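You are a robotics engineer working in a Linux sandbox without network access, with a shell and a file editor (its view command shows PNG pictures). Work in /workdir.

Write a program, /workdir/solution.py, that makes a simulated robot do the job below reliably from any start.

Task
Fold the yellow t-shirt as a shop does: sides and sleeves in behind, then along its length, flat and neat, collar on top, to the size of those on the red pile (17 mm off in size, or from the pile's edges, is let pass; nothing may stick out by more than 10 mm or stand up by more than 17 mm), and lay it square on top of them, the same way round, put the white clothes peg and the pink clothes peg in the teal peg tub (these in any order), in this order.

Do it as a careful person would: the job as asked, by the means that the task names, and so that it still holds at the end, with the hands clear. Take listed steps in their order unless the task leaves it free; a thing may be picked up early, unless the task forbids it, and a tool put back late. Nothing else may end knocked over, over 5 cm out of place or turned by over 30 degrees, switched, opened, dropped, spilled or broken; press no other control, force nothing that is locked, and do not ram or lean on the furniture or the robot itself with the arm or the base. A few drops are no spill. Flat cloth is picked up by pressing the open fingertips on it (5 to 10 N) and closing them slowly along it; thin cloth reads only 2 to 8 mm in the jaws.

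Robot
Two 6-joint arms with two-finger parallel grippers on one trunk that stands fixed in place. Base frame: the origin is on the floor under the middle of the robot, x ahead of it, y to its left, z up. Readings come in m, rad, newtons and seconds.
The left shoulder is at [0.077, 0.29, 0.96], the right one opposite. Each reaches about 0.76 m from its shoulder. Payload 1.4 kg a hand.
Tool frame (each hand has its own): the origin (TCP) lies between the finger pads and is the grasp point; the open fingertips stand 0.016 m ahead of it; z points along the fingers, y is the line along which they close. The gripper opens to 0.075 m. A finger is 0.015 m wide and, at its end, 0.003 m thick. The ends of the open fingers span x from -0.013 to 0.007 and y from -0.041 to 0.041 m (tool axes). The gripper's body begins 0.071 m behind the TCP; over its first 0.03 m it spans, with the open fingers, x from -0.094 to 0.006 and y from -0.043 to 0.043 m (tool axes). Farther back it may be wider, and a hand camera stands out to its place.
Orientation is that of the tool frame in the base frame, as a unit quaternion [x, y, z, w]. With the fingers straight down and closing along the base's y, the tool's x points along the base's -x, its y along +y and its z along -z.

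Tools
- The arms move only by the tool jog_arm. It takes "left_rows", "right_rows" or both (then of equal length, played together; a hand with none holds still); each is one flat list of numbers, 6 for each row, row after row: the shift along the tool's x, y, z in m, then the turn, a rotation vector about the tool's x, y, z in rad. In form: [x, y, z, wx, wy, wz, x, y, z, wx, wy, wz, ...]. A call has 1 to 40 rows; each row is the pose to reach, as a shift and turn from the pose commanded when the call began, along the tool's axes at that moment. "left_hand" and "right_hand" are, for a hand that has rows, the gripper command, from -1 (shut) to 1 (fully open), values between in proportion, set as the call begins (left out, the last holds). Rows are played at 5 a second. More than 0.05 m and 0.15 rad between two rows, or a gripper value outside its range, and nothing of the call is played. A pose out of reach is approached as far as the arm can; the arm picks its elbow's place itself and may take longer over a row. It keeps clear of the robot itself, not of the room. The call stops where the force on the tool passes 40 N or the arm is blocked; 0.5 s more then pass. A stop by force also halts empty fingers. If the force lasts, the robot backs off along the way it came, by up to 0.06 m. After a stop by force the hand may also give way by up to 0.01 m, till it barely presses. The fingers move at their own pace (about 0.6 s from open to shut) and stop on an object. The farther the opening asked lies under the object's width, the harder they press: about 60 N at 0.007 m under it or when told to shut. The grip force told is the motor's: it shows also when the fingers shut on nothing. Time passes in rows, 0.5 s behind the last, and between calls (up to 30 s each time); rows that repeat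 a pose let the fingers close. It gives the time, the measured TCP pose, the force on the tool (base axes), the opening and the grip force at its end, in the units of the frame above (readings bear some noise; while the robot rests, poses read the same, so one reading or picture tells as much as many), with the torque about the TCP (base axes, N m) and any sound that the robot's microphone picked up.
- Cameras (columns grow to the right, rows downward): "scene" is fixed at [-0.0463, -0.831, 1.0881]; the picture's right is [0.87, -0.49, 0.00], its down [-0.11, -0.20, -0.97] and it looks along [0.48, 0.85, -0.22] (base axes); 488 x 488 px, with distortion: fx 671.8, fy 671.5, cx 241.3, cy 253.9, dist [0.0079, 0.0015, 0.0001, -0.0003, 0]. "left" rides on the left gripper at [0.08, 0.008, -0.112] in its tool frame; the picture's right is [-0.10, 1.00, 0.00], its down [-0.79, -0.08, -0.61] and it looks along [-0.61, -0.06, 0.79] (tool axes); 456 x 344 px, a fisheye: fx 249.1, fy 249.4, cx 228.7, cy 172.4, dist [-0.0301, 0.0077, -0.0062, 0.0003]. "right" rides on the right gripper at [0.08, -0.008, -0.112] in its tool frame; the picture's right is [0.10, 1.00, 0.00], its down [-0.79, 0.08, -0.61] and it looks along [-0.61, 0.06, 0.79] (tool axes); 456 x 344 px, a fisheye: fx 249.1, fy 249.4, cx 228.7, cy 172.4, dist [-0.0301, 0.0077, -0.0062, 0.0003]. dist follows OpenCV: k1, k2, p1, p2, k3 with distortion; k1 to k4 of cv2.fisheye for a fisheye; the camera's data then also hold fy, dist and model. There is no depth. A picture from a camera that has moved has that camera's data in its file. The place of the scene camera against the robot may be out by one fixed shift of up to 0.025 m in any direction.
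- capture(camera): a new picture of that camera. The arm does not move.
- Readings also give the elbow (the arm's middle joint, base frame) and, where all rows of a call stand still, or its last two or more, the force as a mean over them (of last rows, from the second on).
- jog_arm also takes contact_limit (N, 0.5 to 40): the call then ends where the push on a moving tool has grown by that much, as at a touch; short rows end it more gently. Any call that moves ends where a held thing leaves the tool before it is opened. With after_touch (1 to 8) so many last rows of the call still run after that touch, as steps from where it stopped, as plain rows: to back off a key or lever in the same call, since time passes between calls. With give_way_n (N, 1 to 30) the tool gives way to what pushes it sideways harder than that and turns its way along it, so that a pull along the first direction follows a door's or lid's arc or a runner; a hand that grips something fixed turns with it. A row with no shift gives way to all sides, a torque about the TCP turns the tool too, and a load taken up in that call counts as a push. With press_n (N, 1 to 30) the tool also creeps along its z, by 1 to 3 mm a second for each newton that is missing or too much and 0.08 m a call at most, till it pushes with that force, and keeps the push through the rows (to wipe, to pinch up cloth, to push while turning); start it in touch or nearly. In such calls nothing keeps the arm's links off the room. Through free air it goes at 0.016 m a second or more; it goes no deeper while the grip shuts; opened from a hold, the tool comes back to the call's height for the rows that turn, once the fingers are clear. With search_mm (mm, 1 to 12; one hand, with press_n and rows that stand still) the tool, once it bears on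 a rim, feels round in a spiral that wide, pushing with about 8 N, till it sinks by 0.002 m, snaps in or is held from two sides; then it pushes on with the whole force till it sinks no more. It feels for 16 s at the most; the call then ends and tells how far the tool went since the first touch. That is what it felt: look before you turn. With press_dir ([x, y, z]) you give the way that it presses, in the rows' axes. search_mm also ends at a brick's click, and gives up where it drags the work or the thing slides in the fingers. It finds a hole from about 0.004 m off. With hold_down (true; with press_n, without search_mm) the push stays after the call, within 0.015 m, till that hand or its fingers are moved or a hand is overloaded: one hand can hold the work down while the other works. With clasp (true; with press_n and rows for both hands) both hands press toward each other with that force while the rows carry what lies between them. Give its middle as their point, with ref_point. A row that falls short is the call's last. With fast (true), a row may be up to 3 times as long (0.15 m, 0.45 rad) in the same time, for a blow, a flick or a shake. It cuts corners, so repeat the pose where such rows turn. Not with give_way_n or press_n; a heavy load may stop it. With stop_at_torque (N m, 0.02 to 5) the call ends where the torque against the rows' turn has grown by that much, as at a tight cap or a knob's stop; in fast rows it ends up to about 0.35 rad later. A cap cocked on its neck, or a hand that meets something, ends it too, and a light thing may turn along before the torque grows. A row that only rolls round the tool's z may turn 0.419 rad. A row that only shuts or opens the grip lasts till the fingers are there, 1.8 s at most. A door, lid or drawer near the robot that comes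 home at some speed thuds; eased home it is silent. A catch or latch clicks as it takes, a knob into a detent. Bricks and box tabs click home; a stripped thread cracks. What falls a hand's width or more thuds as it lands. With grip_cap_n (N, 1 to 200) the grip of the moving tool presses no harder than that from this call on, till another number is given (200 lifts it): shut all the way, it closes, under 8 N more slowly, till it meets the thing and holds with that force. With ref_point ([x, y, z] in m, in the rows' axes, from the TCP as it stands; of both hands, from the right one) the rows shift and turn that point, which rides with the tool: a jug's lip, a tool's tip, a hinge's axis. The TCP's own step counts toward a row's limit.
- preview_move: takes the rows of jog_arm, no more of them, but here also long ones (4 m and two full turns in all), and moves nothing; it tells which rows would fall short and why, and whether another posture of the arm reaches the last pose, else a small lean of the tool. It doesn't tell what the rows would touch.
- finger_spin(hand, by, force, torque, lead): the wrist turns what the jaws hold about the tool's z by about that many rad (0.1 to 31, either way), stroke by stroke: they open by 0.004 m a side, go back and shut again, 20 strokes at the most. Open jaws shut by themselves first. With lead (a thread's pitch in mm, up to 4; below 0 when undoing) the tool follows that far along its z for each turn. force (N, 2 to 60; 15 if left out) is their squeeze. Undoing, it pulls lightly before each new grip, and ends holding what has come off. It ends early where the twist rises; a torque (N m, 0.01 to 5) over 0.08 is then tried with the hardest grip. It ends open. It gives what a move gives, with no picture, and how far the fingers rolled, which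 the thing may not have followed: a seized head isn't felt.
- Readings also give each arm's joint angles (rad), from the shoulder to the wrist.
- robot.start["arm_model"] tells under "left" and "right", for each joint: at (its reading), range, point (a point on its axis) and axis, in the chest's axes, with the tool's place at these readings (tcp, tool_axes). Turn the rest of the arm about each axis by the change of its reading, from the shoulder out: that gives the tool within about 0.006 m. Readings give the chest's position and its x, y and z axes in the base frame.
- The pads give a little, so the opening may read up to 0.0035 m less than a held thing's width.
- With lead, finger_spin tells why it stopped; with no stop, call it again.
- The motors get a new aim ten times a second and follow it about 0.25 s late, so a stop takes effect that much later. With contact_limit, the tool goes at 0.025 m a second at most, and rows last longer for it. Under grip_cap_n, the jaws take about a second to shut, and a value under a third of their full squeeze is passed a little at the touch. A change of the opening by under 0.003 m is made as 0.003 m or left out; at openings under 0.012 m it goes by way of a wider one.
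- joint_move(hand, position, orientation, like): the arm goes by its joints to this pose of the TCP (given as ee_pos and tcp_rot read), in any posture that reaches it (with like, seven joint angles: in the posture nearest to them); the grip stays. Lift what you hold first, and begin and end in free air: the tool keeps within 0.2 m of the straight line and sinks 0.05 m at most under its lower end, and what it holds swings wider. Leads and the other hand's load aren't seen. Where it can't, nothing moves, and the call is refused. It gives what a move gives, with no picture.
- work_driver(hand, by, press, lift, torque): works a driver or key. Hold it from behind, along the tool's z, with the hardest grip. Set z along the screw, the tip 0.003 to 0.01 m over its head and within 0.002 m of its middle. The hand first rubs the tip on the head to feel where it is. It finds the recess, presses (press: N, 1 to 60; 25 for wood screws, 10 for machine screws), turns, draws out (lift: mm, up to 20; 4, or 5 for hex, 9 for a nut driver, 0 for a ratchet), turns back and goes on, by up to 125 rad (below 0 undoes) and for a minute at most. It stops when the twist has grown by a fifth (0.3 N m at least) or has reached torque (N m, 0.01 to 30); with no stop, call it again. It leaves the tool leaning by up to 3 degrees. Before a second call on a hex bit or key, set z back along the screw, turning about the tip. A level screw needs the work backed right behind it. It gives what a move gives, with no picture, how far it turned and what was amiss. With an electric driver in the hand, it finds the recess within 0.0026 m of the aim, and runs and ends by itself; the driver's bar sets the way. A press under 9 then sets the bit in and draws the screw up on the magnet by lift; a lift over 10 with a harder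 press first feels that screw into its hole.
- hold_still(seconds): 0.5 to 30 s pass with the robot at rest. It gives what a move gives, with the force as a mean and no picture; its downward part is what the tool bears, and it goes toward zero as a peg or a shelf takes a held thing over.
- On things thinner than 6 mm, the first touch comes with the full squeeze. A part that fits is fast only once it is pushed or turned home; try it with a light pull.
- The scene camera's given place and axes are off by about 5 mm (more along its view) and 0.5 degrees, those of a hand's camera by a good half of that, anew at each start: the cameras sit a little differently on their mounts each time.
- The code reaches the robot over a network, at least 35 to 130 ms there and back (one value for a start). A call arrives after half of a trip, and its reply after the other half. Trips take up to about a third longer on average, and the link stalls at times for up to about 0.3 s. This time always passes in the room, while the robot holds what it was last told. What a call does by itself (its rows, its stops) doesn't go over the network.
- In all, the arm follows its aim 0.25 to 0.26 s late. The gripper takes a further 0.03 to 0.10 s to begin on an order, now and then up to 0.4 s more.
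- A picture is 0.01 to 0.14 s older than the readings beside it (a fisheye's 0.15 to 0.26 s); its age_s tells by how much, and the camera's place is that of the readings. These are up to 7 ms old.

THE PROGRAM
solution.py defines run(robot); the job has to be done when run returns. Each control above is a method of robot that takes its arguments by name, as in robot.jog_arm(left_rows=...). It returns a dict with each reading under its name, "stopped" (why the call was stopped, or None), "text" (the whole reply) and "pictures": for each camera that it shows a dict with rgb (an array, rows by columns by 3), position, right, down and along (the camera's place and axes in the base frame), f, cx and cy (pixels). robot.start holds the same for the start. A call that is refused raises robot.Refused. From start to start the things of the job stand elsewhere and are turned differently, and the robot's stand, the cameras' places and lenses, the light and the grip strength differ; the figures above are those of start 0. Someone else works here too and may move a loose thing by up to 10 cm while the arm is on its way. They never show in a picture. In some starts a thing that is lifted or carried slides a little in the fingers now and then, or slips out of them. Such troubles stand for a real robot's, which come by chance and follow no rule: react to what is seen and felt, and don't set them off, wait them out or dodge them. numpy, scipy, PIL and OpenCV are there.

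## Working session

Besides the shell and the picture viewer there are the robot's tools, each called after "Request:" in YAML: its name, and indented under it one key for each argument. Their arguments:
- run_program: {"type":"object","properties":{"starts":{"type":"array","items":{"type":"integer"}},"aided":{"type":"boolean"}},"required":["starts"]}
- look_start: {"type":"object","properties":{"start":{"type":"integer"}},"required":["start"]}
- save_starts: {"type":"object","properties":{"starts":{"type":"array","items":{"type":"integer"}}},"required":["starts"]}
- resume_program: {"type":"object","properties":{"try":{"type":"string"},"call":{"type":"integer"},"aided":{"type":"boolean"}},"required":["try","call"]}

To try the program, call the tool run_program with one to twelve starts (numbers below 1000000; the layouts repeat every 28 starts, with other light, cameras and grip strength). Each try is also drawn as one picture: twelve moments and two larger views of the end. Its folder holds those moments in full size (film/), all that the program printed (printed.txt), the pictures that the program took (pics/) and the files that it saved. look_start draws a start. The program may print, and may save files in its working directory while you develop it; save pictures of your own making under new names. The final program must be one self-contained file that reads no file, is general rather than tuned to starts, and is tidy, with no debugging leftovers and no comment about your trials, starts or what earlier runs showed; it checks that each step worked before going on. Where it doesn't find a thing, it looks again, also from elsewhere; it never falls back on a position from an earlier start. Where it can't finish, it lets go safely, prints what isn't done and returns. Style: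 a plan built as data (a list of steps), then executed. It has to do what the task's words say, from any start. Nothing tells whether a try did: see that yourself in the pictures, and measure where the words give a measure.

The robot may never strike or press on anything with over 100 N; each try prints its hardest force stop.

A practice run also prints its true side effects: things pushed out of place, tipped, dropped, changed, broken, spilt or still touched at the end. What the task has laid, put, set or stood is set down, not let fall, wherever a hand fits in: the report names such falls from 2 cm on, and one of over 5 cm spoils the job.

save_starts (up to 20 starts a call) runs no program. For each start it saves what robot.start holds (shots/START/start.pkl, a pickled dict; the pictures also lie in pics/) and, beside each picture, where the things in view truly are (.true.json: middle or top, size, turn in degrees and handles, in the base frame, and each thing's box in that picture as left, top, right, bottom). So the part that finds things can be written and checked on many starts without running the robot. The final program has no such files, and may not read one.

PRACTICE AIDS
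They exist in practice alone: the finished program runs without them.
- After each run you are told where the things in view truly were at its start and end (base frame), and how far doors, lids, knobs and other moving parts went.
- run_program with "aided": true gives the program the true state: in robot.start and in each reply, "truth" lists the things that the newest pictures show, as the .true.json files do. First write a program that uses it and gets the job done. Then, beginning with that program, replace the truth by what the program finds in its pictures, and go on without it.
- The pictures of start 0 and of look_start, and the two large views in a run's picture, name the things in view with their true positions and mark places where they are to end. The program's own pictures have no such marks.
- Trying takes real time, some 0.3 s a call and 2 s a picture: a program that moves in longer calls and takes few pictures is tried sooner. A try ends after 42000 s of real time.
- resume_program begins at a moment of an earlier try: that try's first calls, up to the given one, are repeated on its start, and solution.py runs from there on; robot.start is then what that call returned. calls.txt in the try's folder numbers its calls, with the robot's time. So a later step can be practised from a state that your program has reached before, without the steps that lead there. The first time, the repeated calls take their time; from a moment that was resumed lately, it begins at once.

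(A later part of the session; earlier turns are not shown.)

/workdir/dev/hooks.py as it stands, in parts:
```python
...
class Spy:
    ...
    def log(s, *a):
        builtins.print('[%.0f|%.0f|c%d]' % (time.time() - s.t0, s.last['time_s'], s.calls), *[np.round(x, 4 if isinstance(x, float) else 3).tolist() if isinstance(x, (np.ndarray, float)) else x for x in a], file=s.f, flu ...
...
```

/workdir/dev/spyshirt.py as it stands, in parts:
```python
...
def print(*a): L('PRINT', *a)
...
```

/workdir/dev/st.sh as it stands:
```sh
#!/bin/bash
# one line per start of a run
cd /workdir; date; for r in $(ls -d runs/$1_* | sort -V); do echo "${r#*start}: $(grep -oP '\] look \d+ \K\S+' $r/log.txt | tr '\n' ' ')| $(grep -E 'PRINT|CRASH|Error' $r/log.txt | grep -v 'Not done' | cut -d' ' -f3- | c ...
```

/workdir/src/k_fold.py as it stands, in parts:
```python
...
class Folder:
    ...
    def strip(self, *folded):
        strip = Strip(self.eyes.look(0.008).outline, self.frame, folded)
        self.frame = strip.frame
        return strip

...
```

```bash
cd /workdir && for f in dev/off.py dev/ed.py dev/mock.py dev/folds.py dev/rows.py dev/raw.py; do echo "#### $f"; cat $f; done
```

```text
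#### dev/off.py
# offline access to the sources and to saved looks
import glob,pickle,os,sys
exec(''.join(open(f).read() for f in sorted(glob.glob('/workdir/src/[a-y]_*.py'))))
def save(name, img): cv2.imwrite('/workdir/pics/'+name + '.png', np.clip(img[..., ::-1], 0, 255).astype(np.uint8))
_S=pickle.load(open('/workdir/shots/0/start.pkl','rb'))
ARMS={s:Arm(s,_S) for s in ('left','right')}
def views_of(look):
    out=[]
    for t in look['views']:
        v=View(ARMS[t[0]],t[1]); v.position,v.axes,v.shut=t[2:5]; out.append(v)
    return out
def looks(run): return pickle.load(open(glob.glob('/workdir/runs/'+run.rstrip('/')+'/looks.pkl')[0],'rb'))
def survey_of(n):
    D=pickle.load(open('/workdir/dev/sv/%d.pkl'%n,'rb'))
    for s,e in zip(('left','right'),D['errors']): ARMS[s]=Arm(s,D['start']); ARMS[s].error=e
    return D
def tile(ims,cols):
    ims=list(ims)
    while len(ims)%cols: ims.append(0*ims[0])
    return np.vstack([np.hstack(ims[i:i+cols]) for i in range(0,len(ims),cols)])
class _Robot: start=_S
_RIG=[]
def scene_of(n):
    if not _RIG: _RIG.append(Rig(_Robot))
    sc=Scene(_RIG[0]); D = pickle.load(open('/workdir/dev/scene/%d.pkl' % n, 'rb')); sc.rig.left.error, sc.rig.right.error = D['errors']; sc.survey.table, sc.survey.places, sc.shirt = D['table'], D['places'], disc(D['heap'], .17)
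    sc.pile = Frame(*D['pile']); sc.things = {k: Block(**b) for k, b in D['things'].items()}
    for a in sc.rig.arms: a.aim=a.rest_joints()
    return sc
def draw_scene(sc,g):
    P=g.all_places(); im=np.zeros(P.shape[:2]+(3,),np.uint8); im[sc.survey.margin(P)>0]=(60,80,110)
    for k,b in list(sc.things.items())+[('t',TRUNK[0])]: im[b.gap(P)<0]={'pile':(190,50,50),'tub':(0,150,130)}.get(k,(130,130,130))
    for a in sc.rig.arms: cv2.circle(im,tuple(g.pixels(a.base).astype(int)),int(.65/g.cell),(0,160,0))
    return im
def sight_at(look,h=None):
    g=Grid(look['c'],.4,.0015); im,seen=top_view(views_of(look),g,look['h'] if h is None else h); c=Colours(im); s=Sight(Outline(ndimage.binary_opening(c.shirt&seen,iterations=2),g),c); s.im=im; s.g=g; return s
#### dev/ed.py
def sub(p,*pairs):
    import glob
    p=glob.glob('/workdir/'+p+'*')[0]; s=open(p).read()
    for a,b in zip(pairs[::2],pairs[1::2]):
        if isinstance(a,tuple): i=s.index(a[0]); j=s.index(a[1],i) if a[1] else len(s); s=s[:i]+b+s[j:]
        else:
            assert a in s,(p,a); s=s.replace(a,b)
    open(p,'w').write(s)
#### dev/mock.py
# dry run of the planning with ideal cloth: python3 dev/mock.py layouts...
exec(open('/workdir/dev/off.py').read())
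import time
def play(s,tracks,jaws=None,push=0.,settle=0):
    for a,t in tracks.items(): a.aim=a.read=a.command=np.array(t[-1]); a.in_step=True; a.width=.007
    return True
Rig.play=play; Rig.allows=lambda s,t: s.rest(*(a for a in s.arms if a not in t)) or True
LOG=[]
_c=Course.__init__
def ci(s,*a):
    _c(s,*a)
    if s.grasp: LOG.append(''.join(a.side[0] for a in s.arms)+('%.0f'%s.fault if s.sound else '!%.0f'%s.fault)); Course.last=s
Course.__init__=ci
HALF=[(0,0),(.159,0),(.159,.258),*CUFF,(.21,.343),(.173,.373),SHOULDER_END]+HALF_COLLAR
FULL=np.array(HALF+mirrored(HALF)); RECT=np.array([(-.094,-.115),(.094,-.115),(.094,.095),(.05,.115),(-.05,.115),(-.094,.095)])
def sight_of(P,up=None):
    g=Grid(P.mean(0),.4,.0015); m=cv2.fillPoly(np.zeros((g.size,g.size),np.uint8),[g.pixels(P).round().astype(np.int32)],1)
    s=Sight.__new__(Sight); s.outline=Outline(m,g); s.print=np.zeros((0,2)) if up is None else np.tile(up,(1000,1)); return s
def report(n):
    print(n,' '.join(LOG[:6]),end=' | '); LOG.clear()
def fr(f): return '(%.2f %.2f %.0f)'%(*f.origin,np.degrees(wrap(f.turn)))
def draw(P,col): cv2.polylines(IM,[G.pixels(P).round().astype(np.int32)],True,col)
def to_packet(n):
    global sc,rig,l,r,hands,eyes,sp,fo,IM,G
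    sc=scene_of(n); rig=sc.rig; l,r=rig.arms; hands=Hands(rig,sc); eyes=Eyes(rig,sc); sp=Spreader(rig,sc,hands,eyes); fo=Folder(rig,sc,hands,eyes,sp)
    for p in PEGS: sc.things.pop(p,None)
    G=Grid((.45,.2),.62,.0035); IM=draw_scene(sc,G); cv2.putText(IM,str(n),(5,20),0,.7,(255,255,255),2)
    sp.hang({l:Grip(sc.shirt.mean(0),0,1)},one_hand_lay('left')); report('R'+fr(sp.laid)); f=sp.laid
    sp.hang({r:Grip(f(-.02,0),f.turn,.7),l:Grip(f(-.47,0),f.turn,.7)},diagonal_lay(.47)); report('C'+fr(sp.laid)); f=sp.laid
    sp.hang({r:Grip(f(-.28,.23),f.turn+.5,.4),l:Grip(f(0,.47),f.turn,.8)},side_lay((.125,.388),(.149,.01),.15,BEFORE_FOLDING)); report('D'+fr(sp.laid)); f=sp.laid
    f0=f
    shapes=iter([lambda:f0(FULL)]+[lambda:sp.laid(FULL.clip(-1,[.093,1]))]*4+[lambda:sp.laid(FULL.clip([-.09,-1],[.093,1]))]*2)
    eyes.look=lambda *a: sight_of(next(shapes)())
    def measure(e,h): fo.sight=sight_of(e(RECT)); fo.packet=Packet(fo.sight.outline,e.turn); draw(e(RECT),(255,255,255))
    fo.measure=measure
    fo.fold_first_side(); draw(sp.laid(FULL.clip(-1,[.093,1])),(255,255,0)); report('F'+fr(sp.laid)); fo.fold_second_side(); fo.fold_second_sleeve(); report('G'); fo.fold_length(); report('H'+fr(fo.packet.frame))
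    pickle.dump((fo.packet.frame.origin,fo.packet.frame.turn),open('/workdir/dev/scene/p%d.pk'%n,'wb'))
if __name__=='__main__':
  IMS=[]
  for n in map(int,sys.argv[1:]):
    t=time.time(); print('\n',n,end=': ')
    try: to_packet(n)
    except Trouble as e: report('TROUBLE '+str(e))
    print('%.0fs'%(time.time()-t),end=''); IMS.append(IM)
  save('tmp',tile(IMS,4))
#### dev/folds.py
# folds.py run size regex cols [starts]: looks whose note matches
import sys,glob,cv2,numpy as np,re
run,sz,rx,cols=sys.argv[1],int(sys.argv[2]),sys.argv[3],int(sys.argv[4]); only=sys.argv[5:]; ims=[]
for r in sorted(glob.glob('/workdir/runs/%s_*'%run),key=lambda f:int(f.split('start')[-1])):
    if only and r.split('start')[-1] not in only: continue
    for n,note in re.findall(r'\] look (\d+) (\S+)',open(r+'/log.txt').read()):
        if re.search(rx,note): ims.append(cv2.resize(cv2.imread(r+'/look%02d.png'%int(n)),(sz,sz),interpolation=cv2.INTER_AREA))
print(len(ims)); ims+=[0*ims[0]]*(-len(ims)%cols); cv2.imwrite('/workdir/pics/tmp.png',np.vstack([np.hstack(ims[i:i+cols]) for i in range(0,len(ims),cols)]))
#### dev/rows.py
# rows.py run size [first last] [starts..]: one row of looks per start
import sys,glob,cv2,numpy as np,re
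run,sz=sys.argv[1],int(sys.argv[2]); a,b=(int(x) for x in (sys.argv[3:5] or (0,99))); only=sys.argv[5:]
R=sorted(glob.glob('/workdir/runs/%s_*'%run),key=lambda f:int(f.split('start')[-1])); rows=[]
for r in R:
    if only and r.split('start')[-1] not in only: continue
    rows.append([cv2.resize(cv2.imread(f),(sz,sz),interpolation=cv2.INTER_AREA) for f in sorted(glob.glob(r+'/look*.png'))[a:b]])
rows=[r for r in rows if r]; n=max(map(len,rows)); cv2.imwrite('/workdir/pics/tmp.png',np.vstack([np.hstack(r+[0*r[0]]*(n-len(r))) for r in rows]))
#### dev/raw.py
# raw.py size run_start/look ... : the raw views of looks, cropped to the shirt
exec(open('/workdir/dev/off.py').read()); sz=int(sys.argv[1]); ims=[]
for a in sys.argv[2:]:
    run,n=a.split('/'); k=looks(run)[int(n)-1]
    for v in views_of(k)[:int(os.environ.get('N',2))]:
        p=v.pixels(on_plane(disc(k['c'],.14),k['h'])); c=(p.min(0)+p.max(0))/2; w=int(np.ptp(p,axis=0).max())
        im=cv2.resize(cv2.getRectSubPix(v.image().clip(0,255).astype(np.uint8),(w,w),tuple(c.tolist())),(sz,sz),interpolation=cv2.INTER_CUBIC); cv2.putText(im,a[9:],(5,20),0,.7,(255,255,255),2); ims.append(im)
save('tmp',tile(ims,4))
```

```bash
cd /workdir && python3 dev/folds.py 044 250 'sleeve|length|pile' 7
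```

```text
49
```

View /workdir/pics/tmp.png

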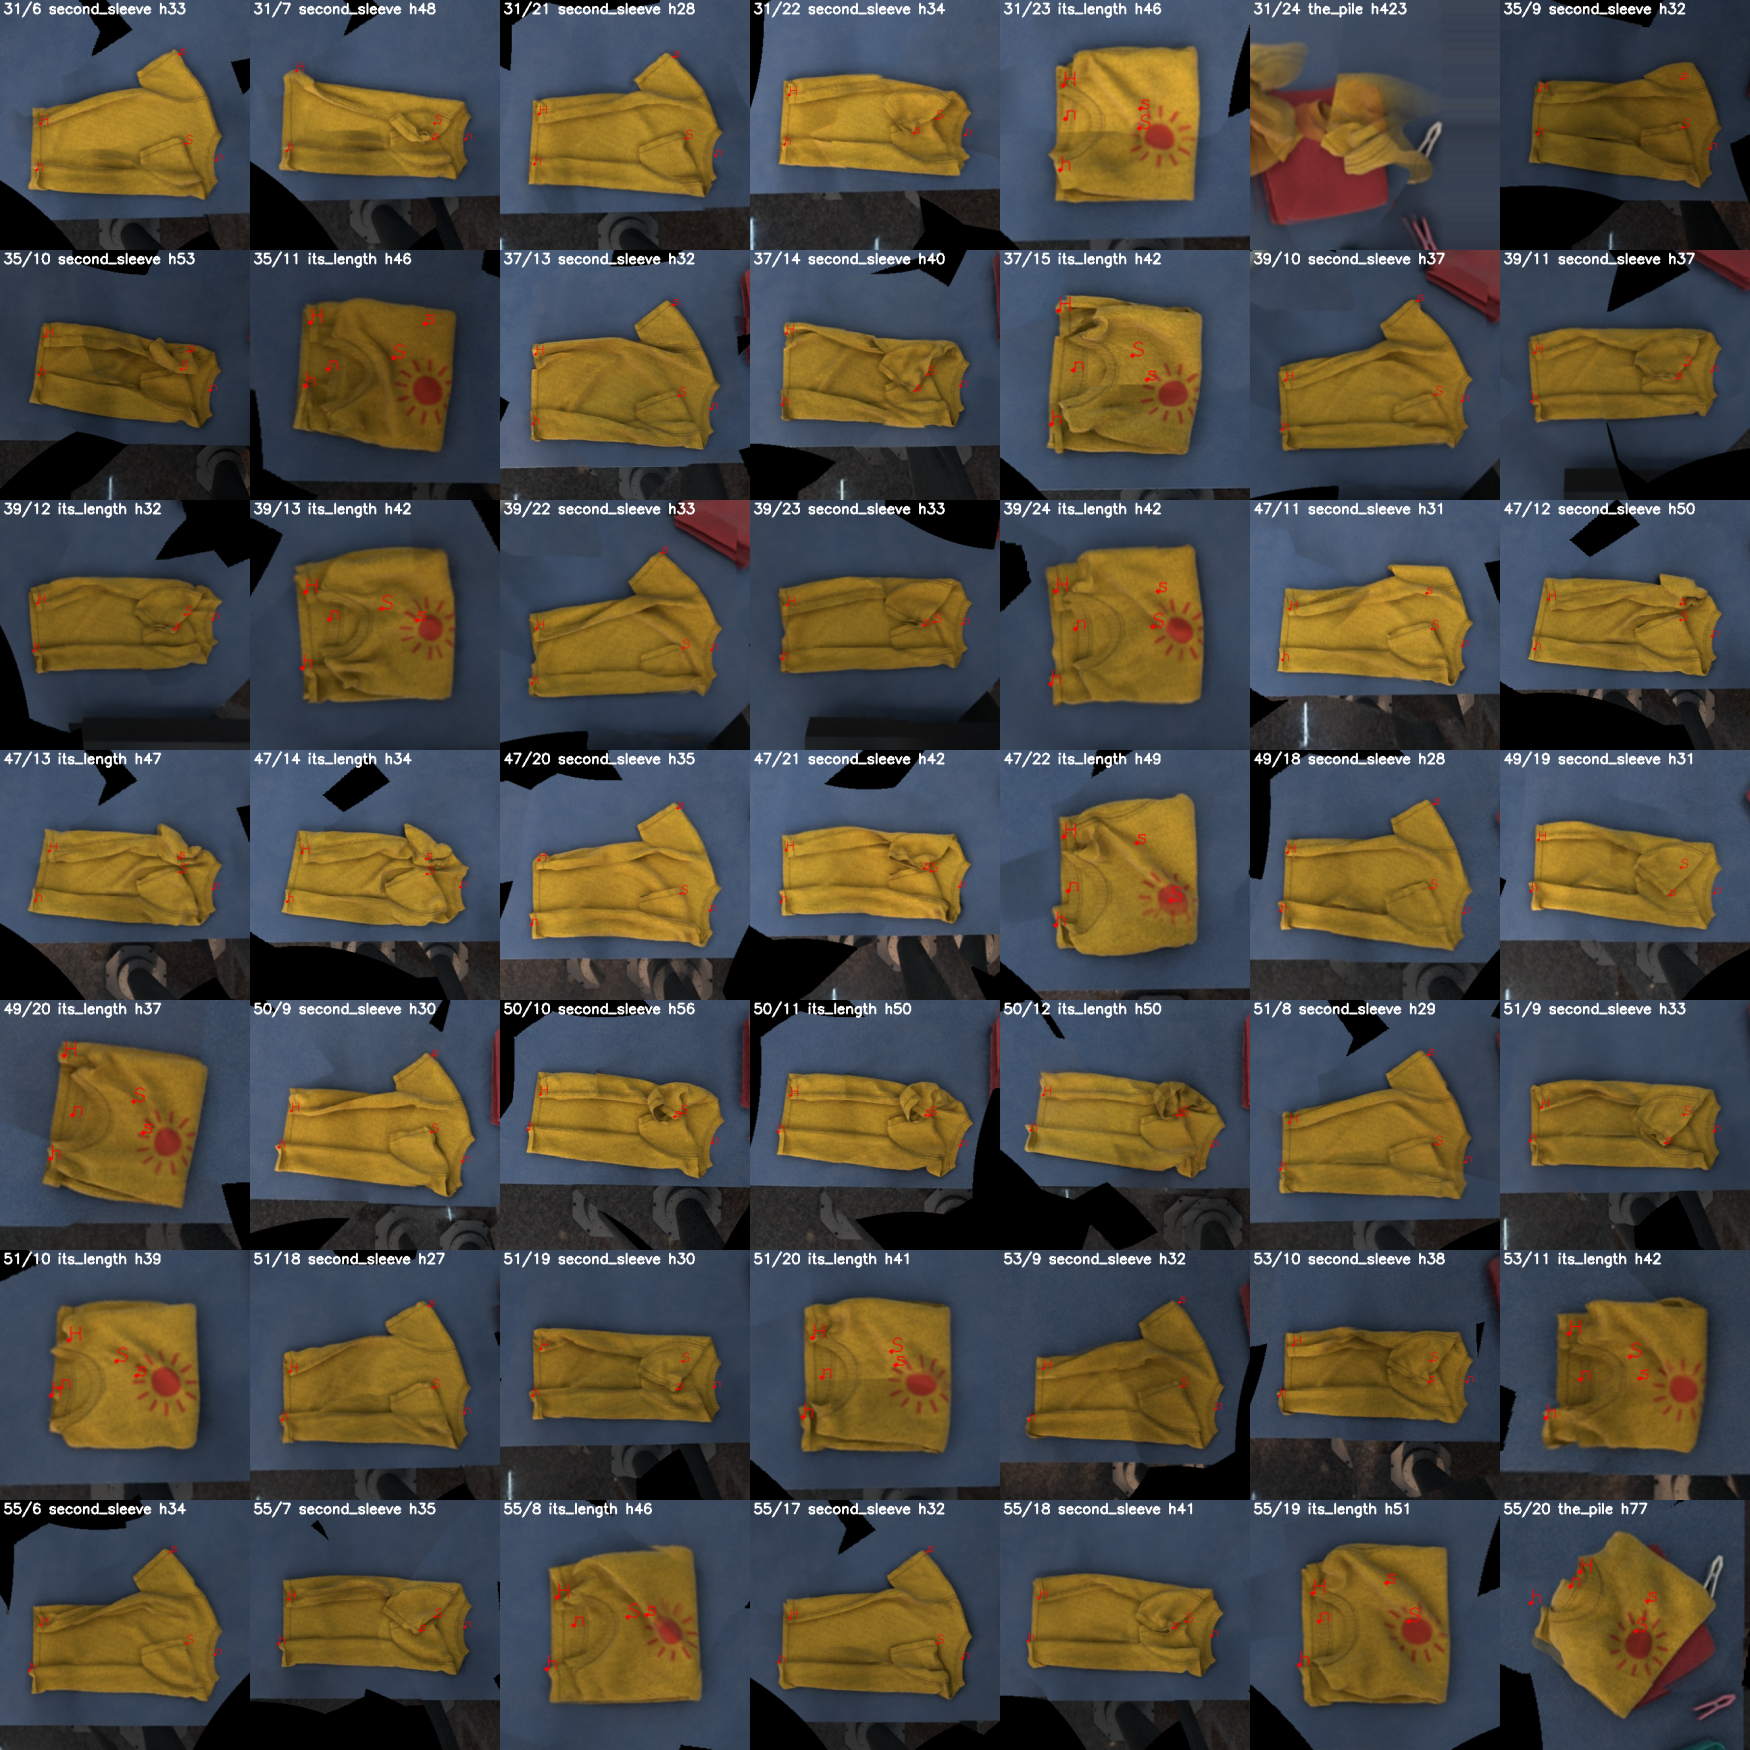

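```bash
cd /workdir && for r in runs/044_*; do python3 - $r <<'P'
import sys,re
t=open(sys.argv[1]+'/log.txt').read().split('\n'); out=[]; st=None
for l in t:
    b=l.split('] ',1)[-1].strip()
    if b.startswith('STEP'): st=b.split()[-2]+'_'+b.split()[-1]
    if st=='second_sleeve' and b.startswith(('pinch','open from','look','follow')): out.append(b[:48] if not b.startswith('look') else b.split(' second')[0])
print(sys.argv[1][-2:],' | '.join(out))
P
done; bash dev/st.sh 044 | cut -c1-330
```

```text
29 
31 look 6 | pinch True [4.0] [[6.0, 3.0, 2.0]] | follow True [3.7] [[-0.0, 3.0, -0.0]] | open from [3.7] | look 7 | look 21 | pinch True [2.0] [[6.0, 3.0, 3.0]] | follow True [2.0] [[-2.0, 2.0, -2.0]] | open from [2.0] | look 22
35 look 9 | pinch True [3.6] [[9.0, 3.0, 2.0]] | follow True [3.5] [[-4.0, 2.0, -2.0]] | open from [3.5] | look 10
37 look 13 | pinch True [3.2] [[7.0, 3.0, 2.0]] | follow True [3.0] [[-1.0, 3.0, -3.0]] | open from [3.0] | look 14
39 look 10 | pinch True [3.0] [[6.0, 5.0, 5.0]] | follow True [2.7] [[-2.0, 1.0, 0.0]] | open from [2.7] | look 11 | look 22 | pinch True [3.0] [[5.0, 5.0, 3.0]] | follow True [2.7] [[-4.0, 3.0, -3.0]] | open from [2.7] | look 23
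42 
47 look 11 | pinch True [3.8] [[6.0, 3.0, 1.0]] | follow True [3.5] [[0.0, -2.0, 2.0]] | open from [3.5] | look 12 | look 20 | pinch True [2.2] [[4.0, 3.0, 1.0]] | follow True [1.9] [[-0.0, 2.0, 1.0]] | open from [1.9] | look 21
49 look 18 | pinch True [1.8] [[6.0, 2.0, -1.0]] | follow True [1.6] [[-1.0, 1.0, -3.0]] | open from [1.6] | look 19
50 look 9 | pinch True [2.2] [[7.0, 1.0, 3.0]] | follow True [2.0] [[-3.0, 0.0, -2.0]] | open from [2.0] | look 10
51 look 8 | pinch True [2.4] [[5.0, 5.0, 1.0]] | follow True [2.2] [[-3.0, 3.0, -0.0]] | open from [2.2] | look 9 | look 18 | pinch True [2.7] [[5.0, 2.0, 1.0]] | follow True [2.4] [[-2.0, 1.0, -1.0]] | open from [2.4] | look 19
53 look 9 | pinch True [3.5] [[6.0, 0.0, 3.0]] | follow True [3.0] [[-2.0, -1.0, -2.0]] | open from [3.0] | look 10
55 look 6 | pinch True [2.4] [[3.0, 3.0, 1.0]] | follow True [1.9] [[-2.0, 2.0, -3.0]] | open from [1.9] | look 7 | look 17 | pinch True [3.1] [[4.0, 2.0, 1.0]] | follow True [2.7] [[-1.0, 3.0, -2.0]] | open from [2.7] | look 18
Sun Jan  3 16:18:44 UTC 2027
29: the_shirt end ends end ends side end ends end ends end ends side end ends side first_side side first_side side first_side | fold in the first side: the first side is not folded neatly;fold in the first side: the first side is not folded neatly;fold in the first side: the first side is not folded neatly;wall; stops 0 [3027|75
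31: the_shirt end ends side first_side second_sleeve second_sleeve end ends end ends end ends end ends end ends side side first_side second_sleeve second_sleeve its_length the_pile | fold in the second sleeve: the second side is not folded neatly;lay it on the pile: the folded shirt is not of the pile's size;spread the shirt: th
35: the_shirt end ends end ends side side first_side second_sleeve second_sleeve its_length end end ends end ends end ends end ends end | fold it along its length: the folded shirt is not of the pile's size;wall; stops 2 [3029|731|c431]
37: the_shirt end ends end ends end ends end ends side side first_side second_sleeve second_sleeve its_length end end ends end ends side first_side | fold it along its length: the folded shirt is not of the pile's size;fold in the first side: the first side is not folded neatly;wall; stops 2 [3130|747|c441]
39: the_shirt end ends end ends side side side first_side second_sleeve second_sleeve its_length its_length end end ends end ends side side first_side second_sleeve second_sleeve its_length | fold it along its length: the fingers did not get hold of the shirt;lay it on the pile: the folded shirt is not of the pile's size;lay it 
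42: the_shirt end end ends end ends end ends end ends end ends end ends end ends end ends end ends | wall; stops 0 [3061|673|c397]
47: the_shirt end ends end ends side side first_side side first_side second_sleeve second_sleeve its_length its_length the_shirt side side side first_side second_sleeve second_sleeve its_length end end | fold in the first side: the first side is not folded neatly;fold it along its length: the fingers did not get hold of the shir
49: the_shirt end ends end ends end ends end ends side end ends side side first_side side first_side second_sleeve second_sleeve its_length end | fold in the first side: the first side is not folded neatly;fold it along its length: the folded shirt is not of the pile's size;wall; stops 0 [3072|681|c427]
50: the_shirt end ends end ends side side first_side second_sleeve second_sleeve its_length its_length the_shirt side side first_side side first_side side side side side end end | fold it along its length: the fingers did not get hold of the shirt;fold it along its length: the fingers did not get hold of the shirt;fold it along 
51: the_shirt end ends side first_side side first_side second_sleeve second_sleeve its_length end end ends end ends side first_side second_sleeve second_sleeve its_length end end | fold in the first side: the first side is not folded neatly;fold it along its length: the folded shirt is not of the pile's size;fold it along its le
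53: the_shirt end ends end ends side side first_side second_sleeve second_sleeve its_length end end ends end ends end ends side side first_side | fold it along its length: the folded shirt is not of the pile's size;fold in the first side: the first side is not folded neatly;wall; stops 0 [3012|720|c429]
55: the_shirt end ends side first_side second_sleeve second_sleeve its_length end end ends end ends side side first_side second_sleeve second_sleeve its_length the_pile end ends end | fold it along its length: the folded shirt is not of the pile's size;lay it on the pile: the folded shirt is not of the pile's size;wall; stops 2 
```

```bash
cd /workdir && N=1 python3 - <<'P'
import cv2,numpy as np
L=['31/06','31/07','31/21','31/22','37/13','37/14','47/20','47/21','50/09','50/10','55/17','55/18','49/18','49/19','51/08','51/09']
ims=[]
for a in L:
    s,n=a.split('/'); im=cv2.imread(f'runs/044_start{s}/look{n}.png'); c=im[50:310,130:380].copy(); c=cv2.resize(c,(400,416),interpolation=cv2.INTER_CUBIC); c=np.clip(c*1.35,0,255).astype(np.uint8); cv2.putText(c,a,(5,20),0,.7,(255,255,255),2); ims.append(c)
cv2.imwrite('pics/tmp.png',np.vstack([np.hstack(ims[i:i+4]) for i in range(0,16,4)]))
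P
```

```text
(no output)
```

View /workdir/pics/tmp.png

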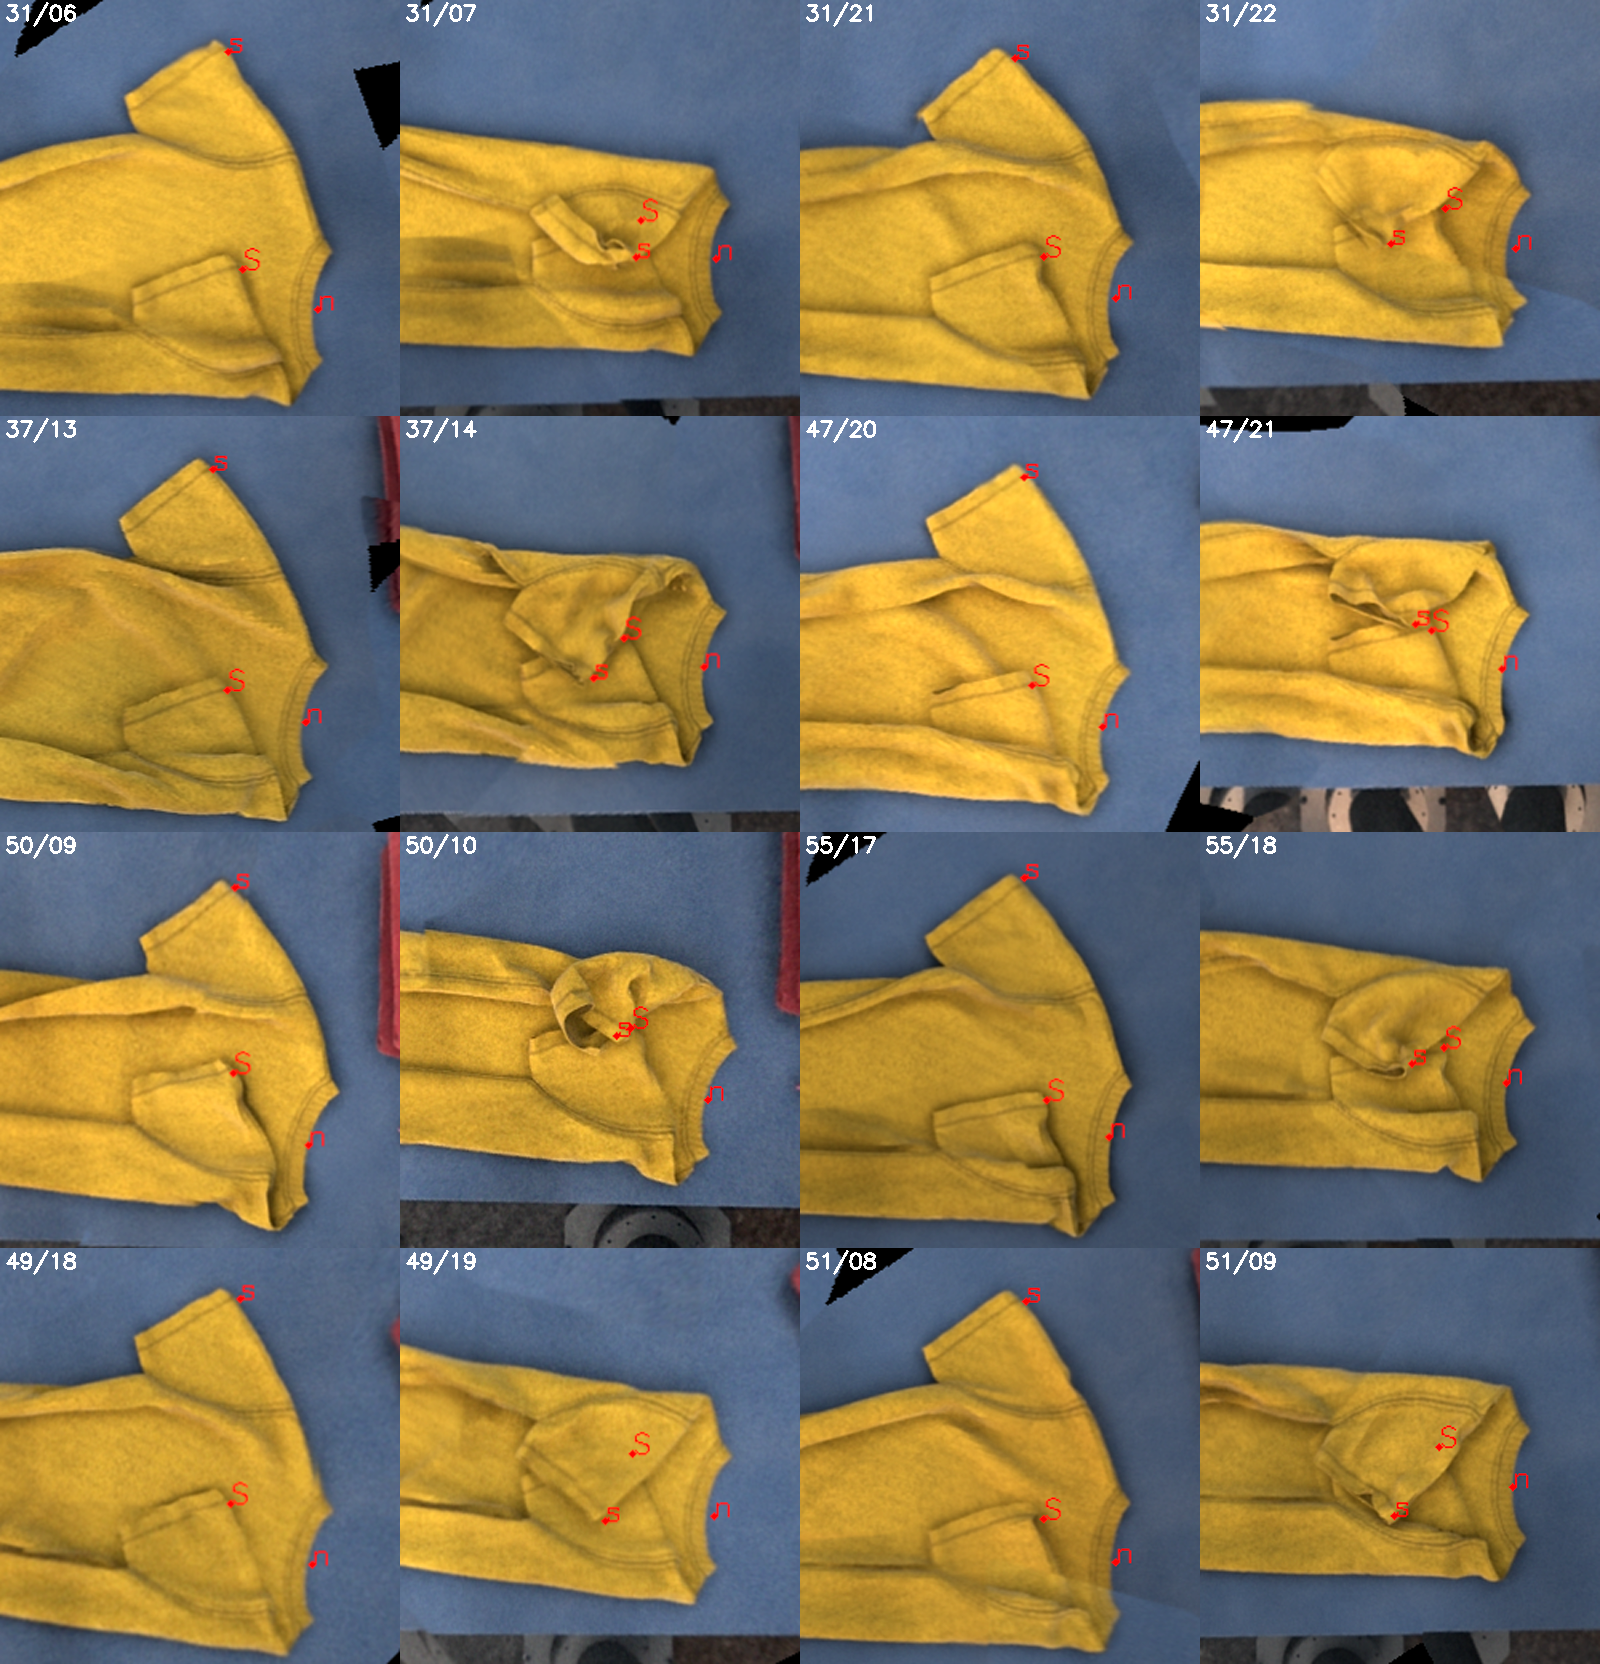

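```bash
cd /workdir && python3 dev/rows.py 044 180 0 11 29 31 35 37 39 42 47 49 50 53
```

```text
(no output)
```

View /workdir/pics/tmp.png

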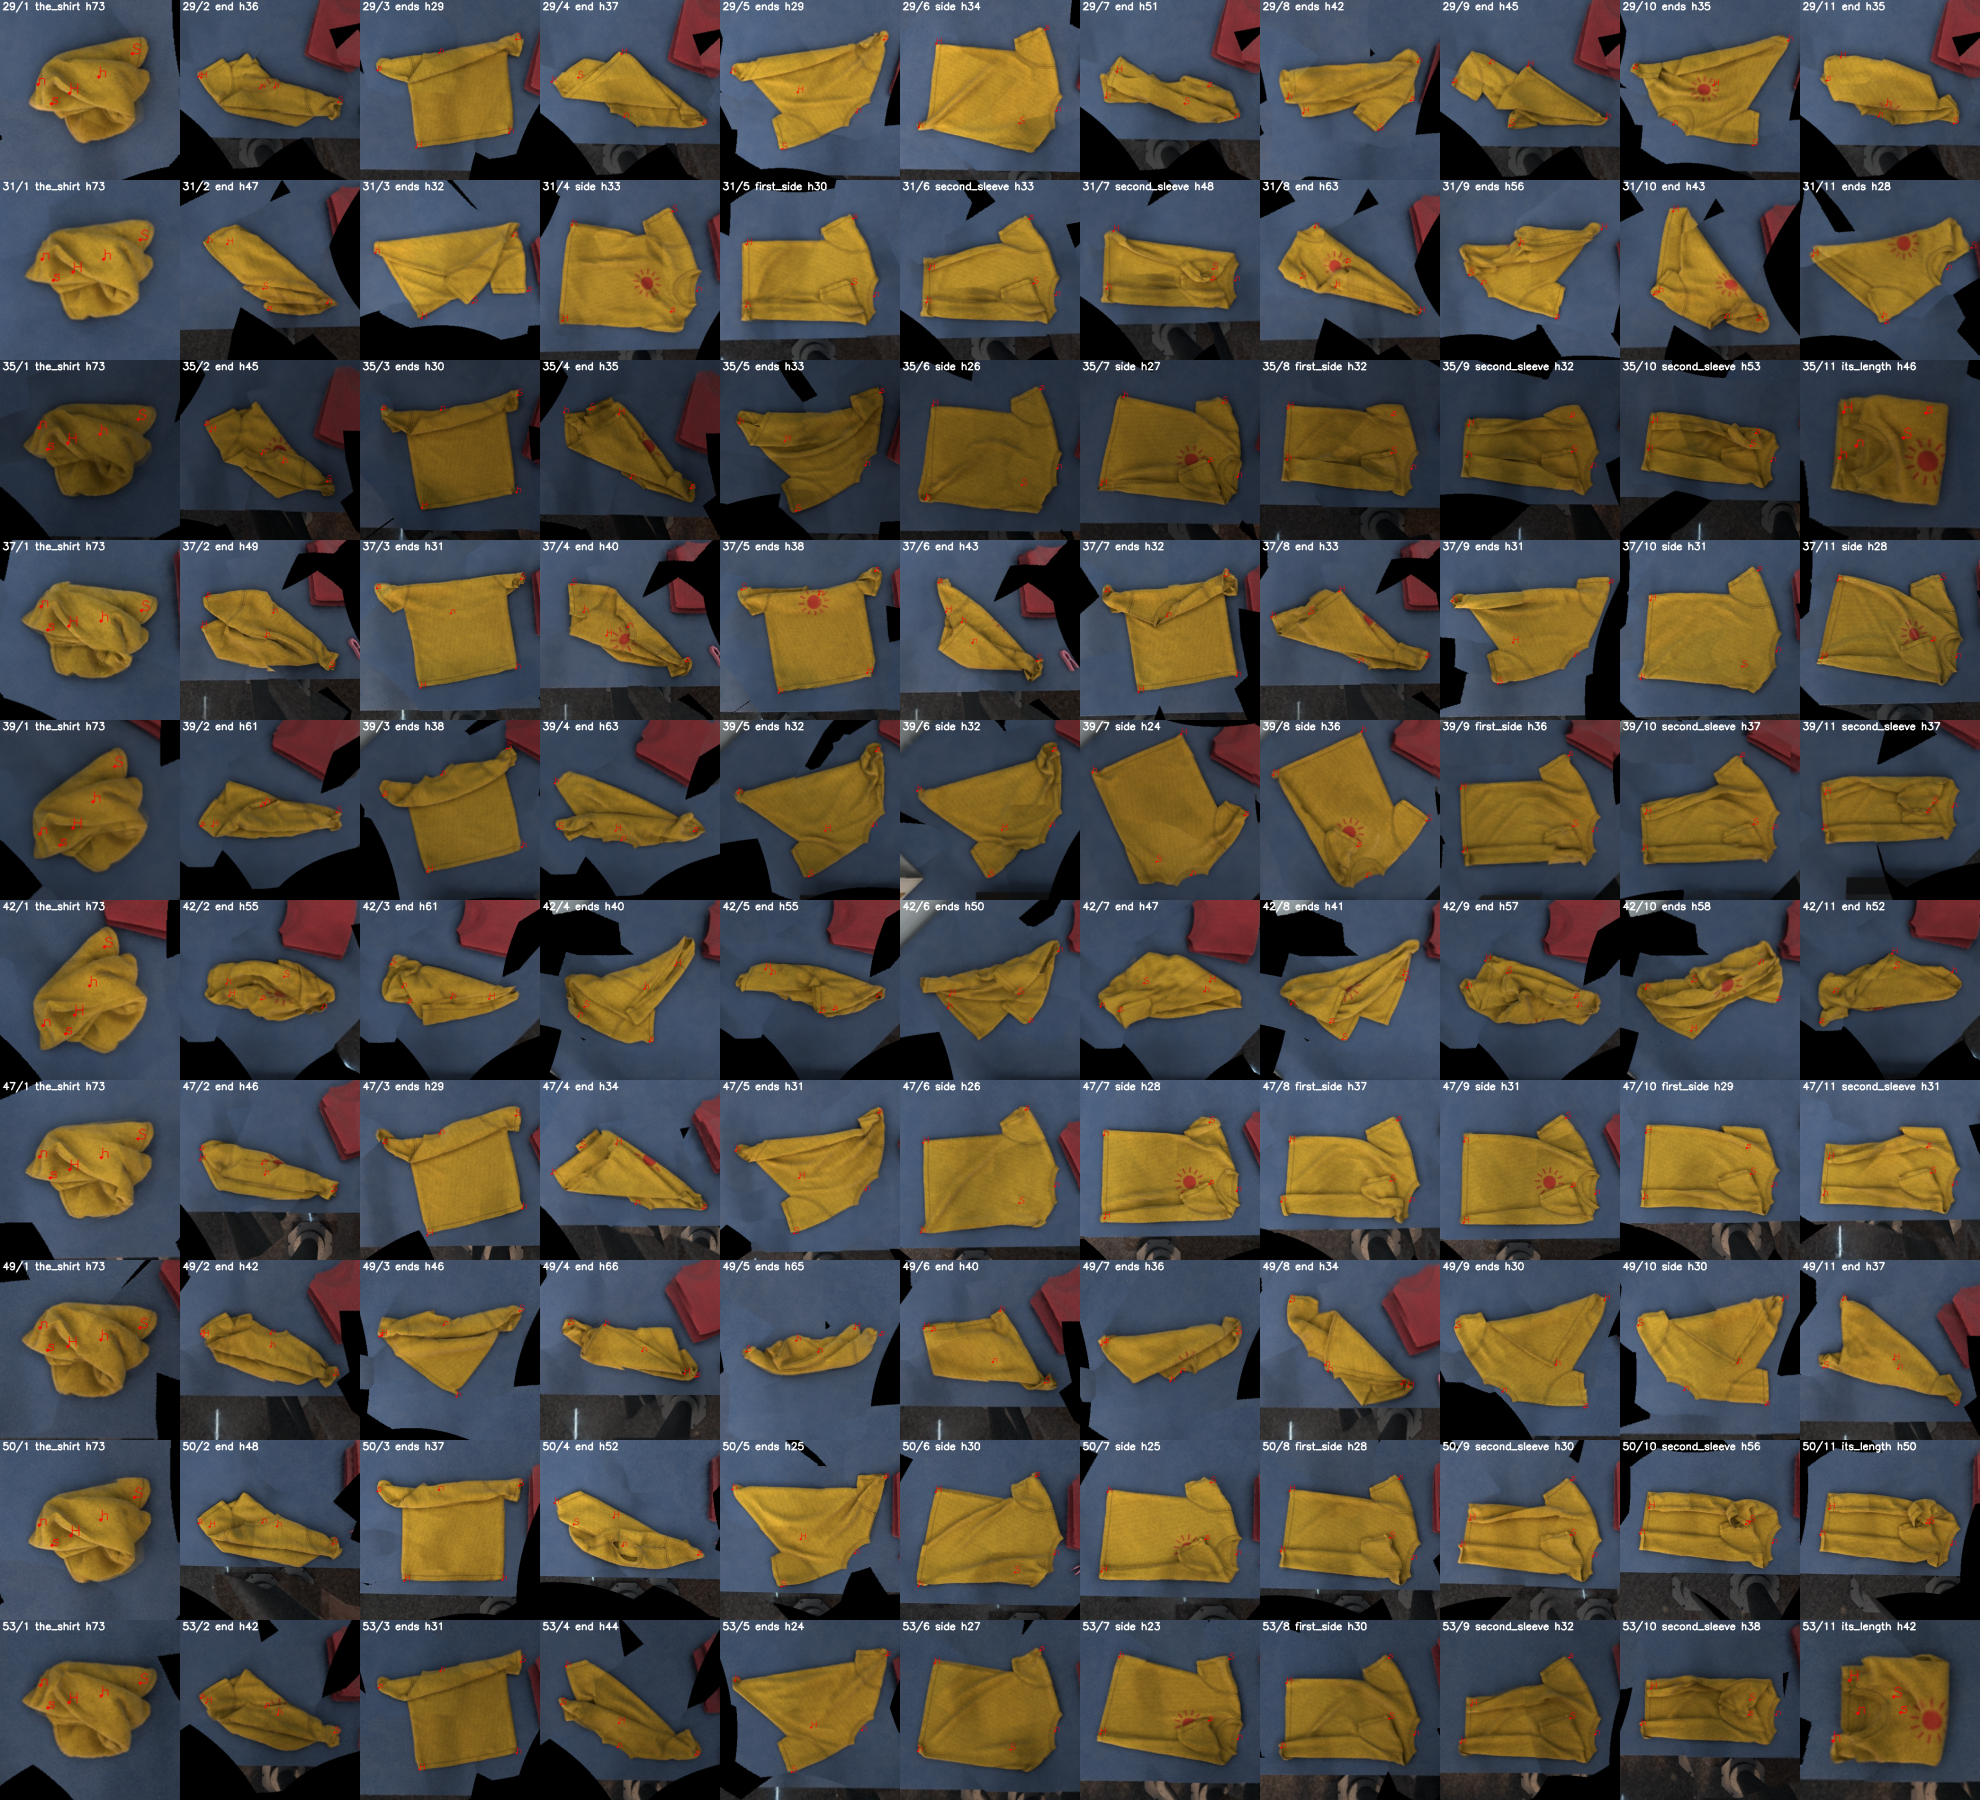

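```bash
cd /workdir && python3 - <<'P'
import cv2,numpy as np,glob,re
ims=[]
for r in sorted(glob.glob('runs/044_*')):
    t=open(r+'/log.txt').read()
    for m in re.finditer(r'\] look (\d+) first_side.*\n(.*)',t):
        n=int(m.group(1)); c=re.search(r'collar \[(.*?),',m.group(2)); 
        pre=t[:m.start()]; p=re.findall(r'pinch (\w+) (\[.*?\])',pre)[-1]
        a=cv2.imread(r+'/look%02d.png'%(n-1))[20:360,170:380]; b=cv2.imread(r+'/look%02d.png'%n)[20:360,150:380]
        im=np.clip(np.hstack([a,b])*1.25,0,255).astype(np.uint8); im=cv2.resize(im,None,fx=.85,fy=.85,interpolation=cv2.INTER_AREA)
        cv2.putText(im,'%s/%d c%s %s'%(r[-2:],n,c and c.group(1),p[1]),(5,16),0,.55,(255,255,255),2); ims.append(im)
print(len(ims)); ims+=[0*ims[0]]*(-len(ims)%5)
cv2.imwrite('pics/tmp.png',np.vstack([np.hstack(ims[i:i+5]) for i in range(0,len(ims),5)]))
P
```

```text
25
```

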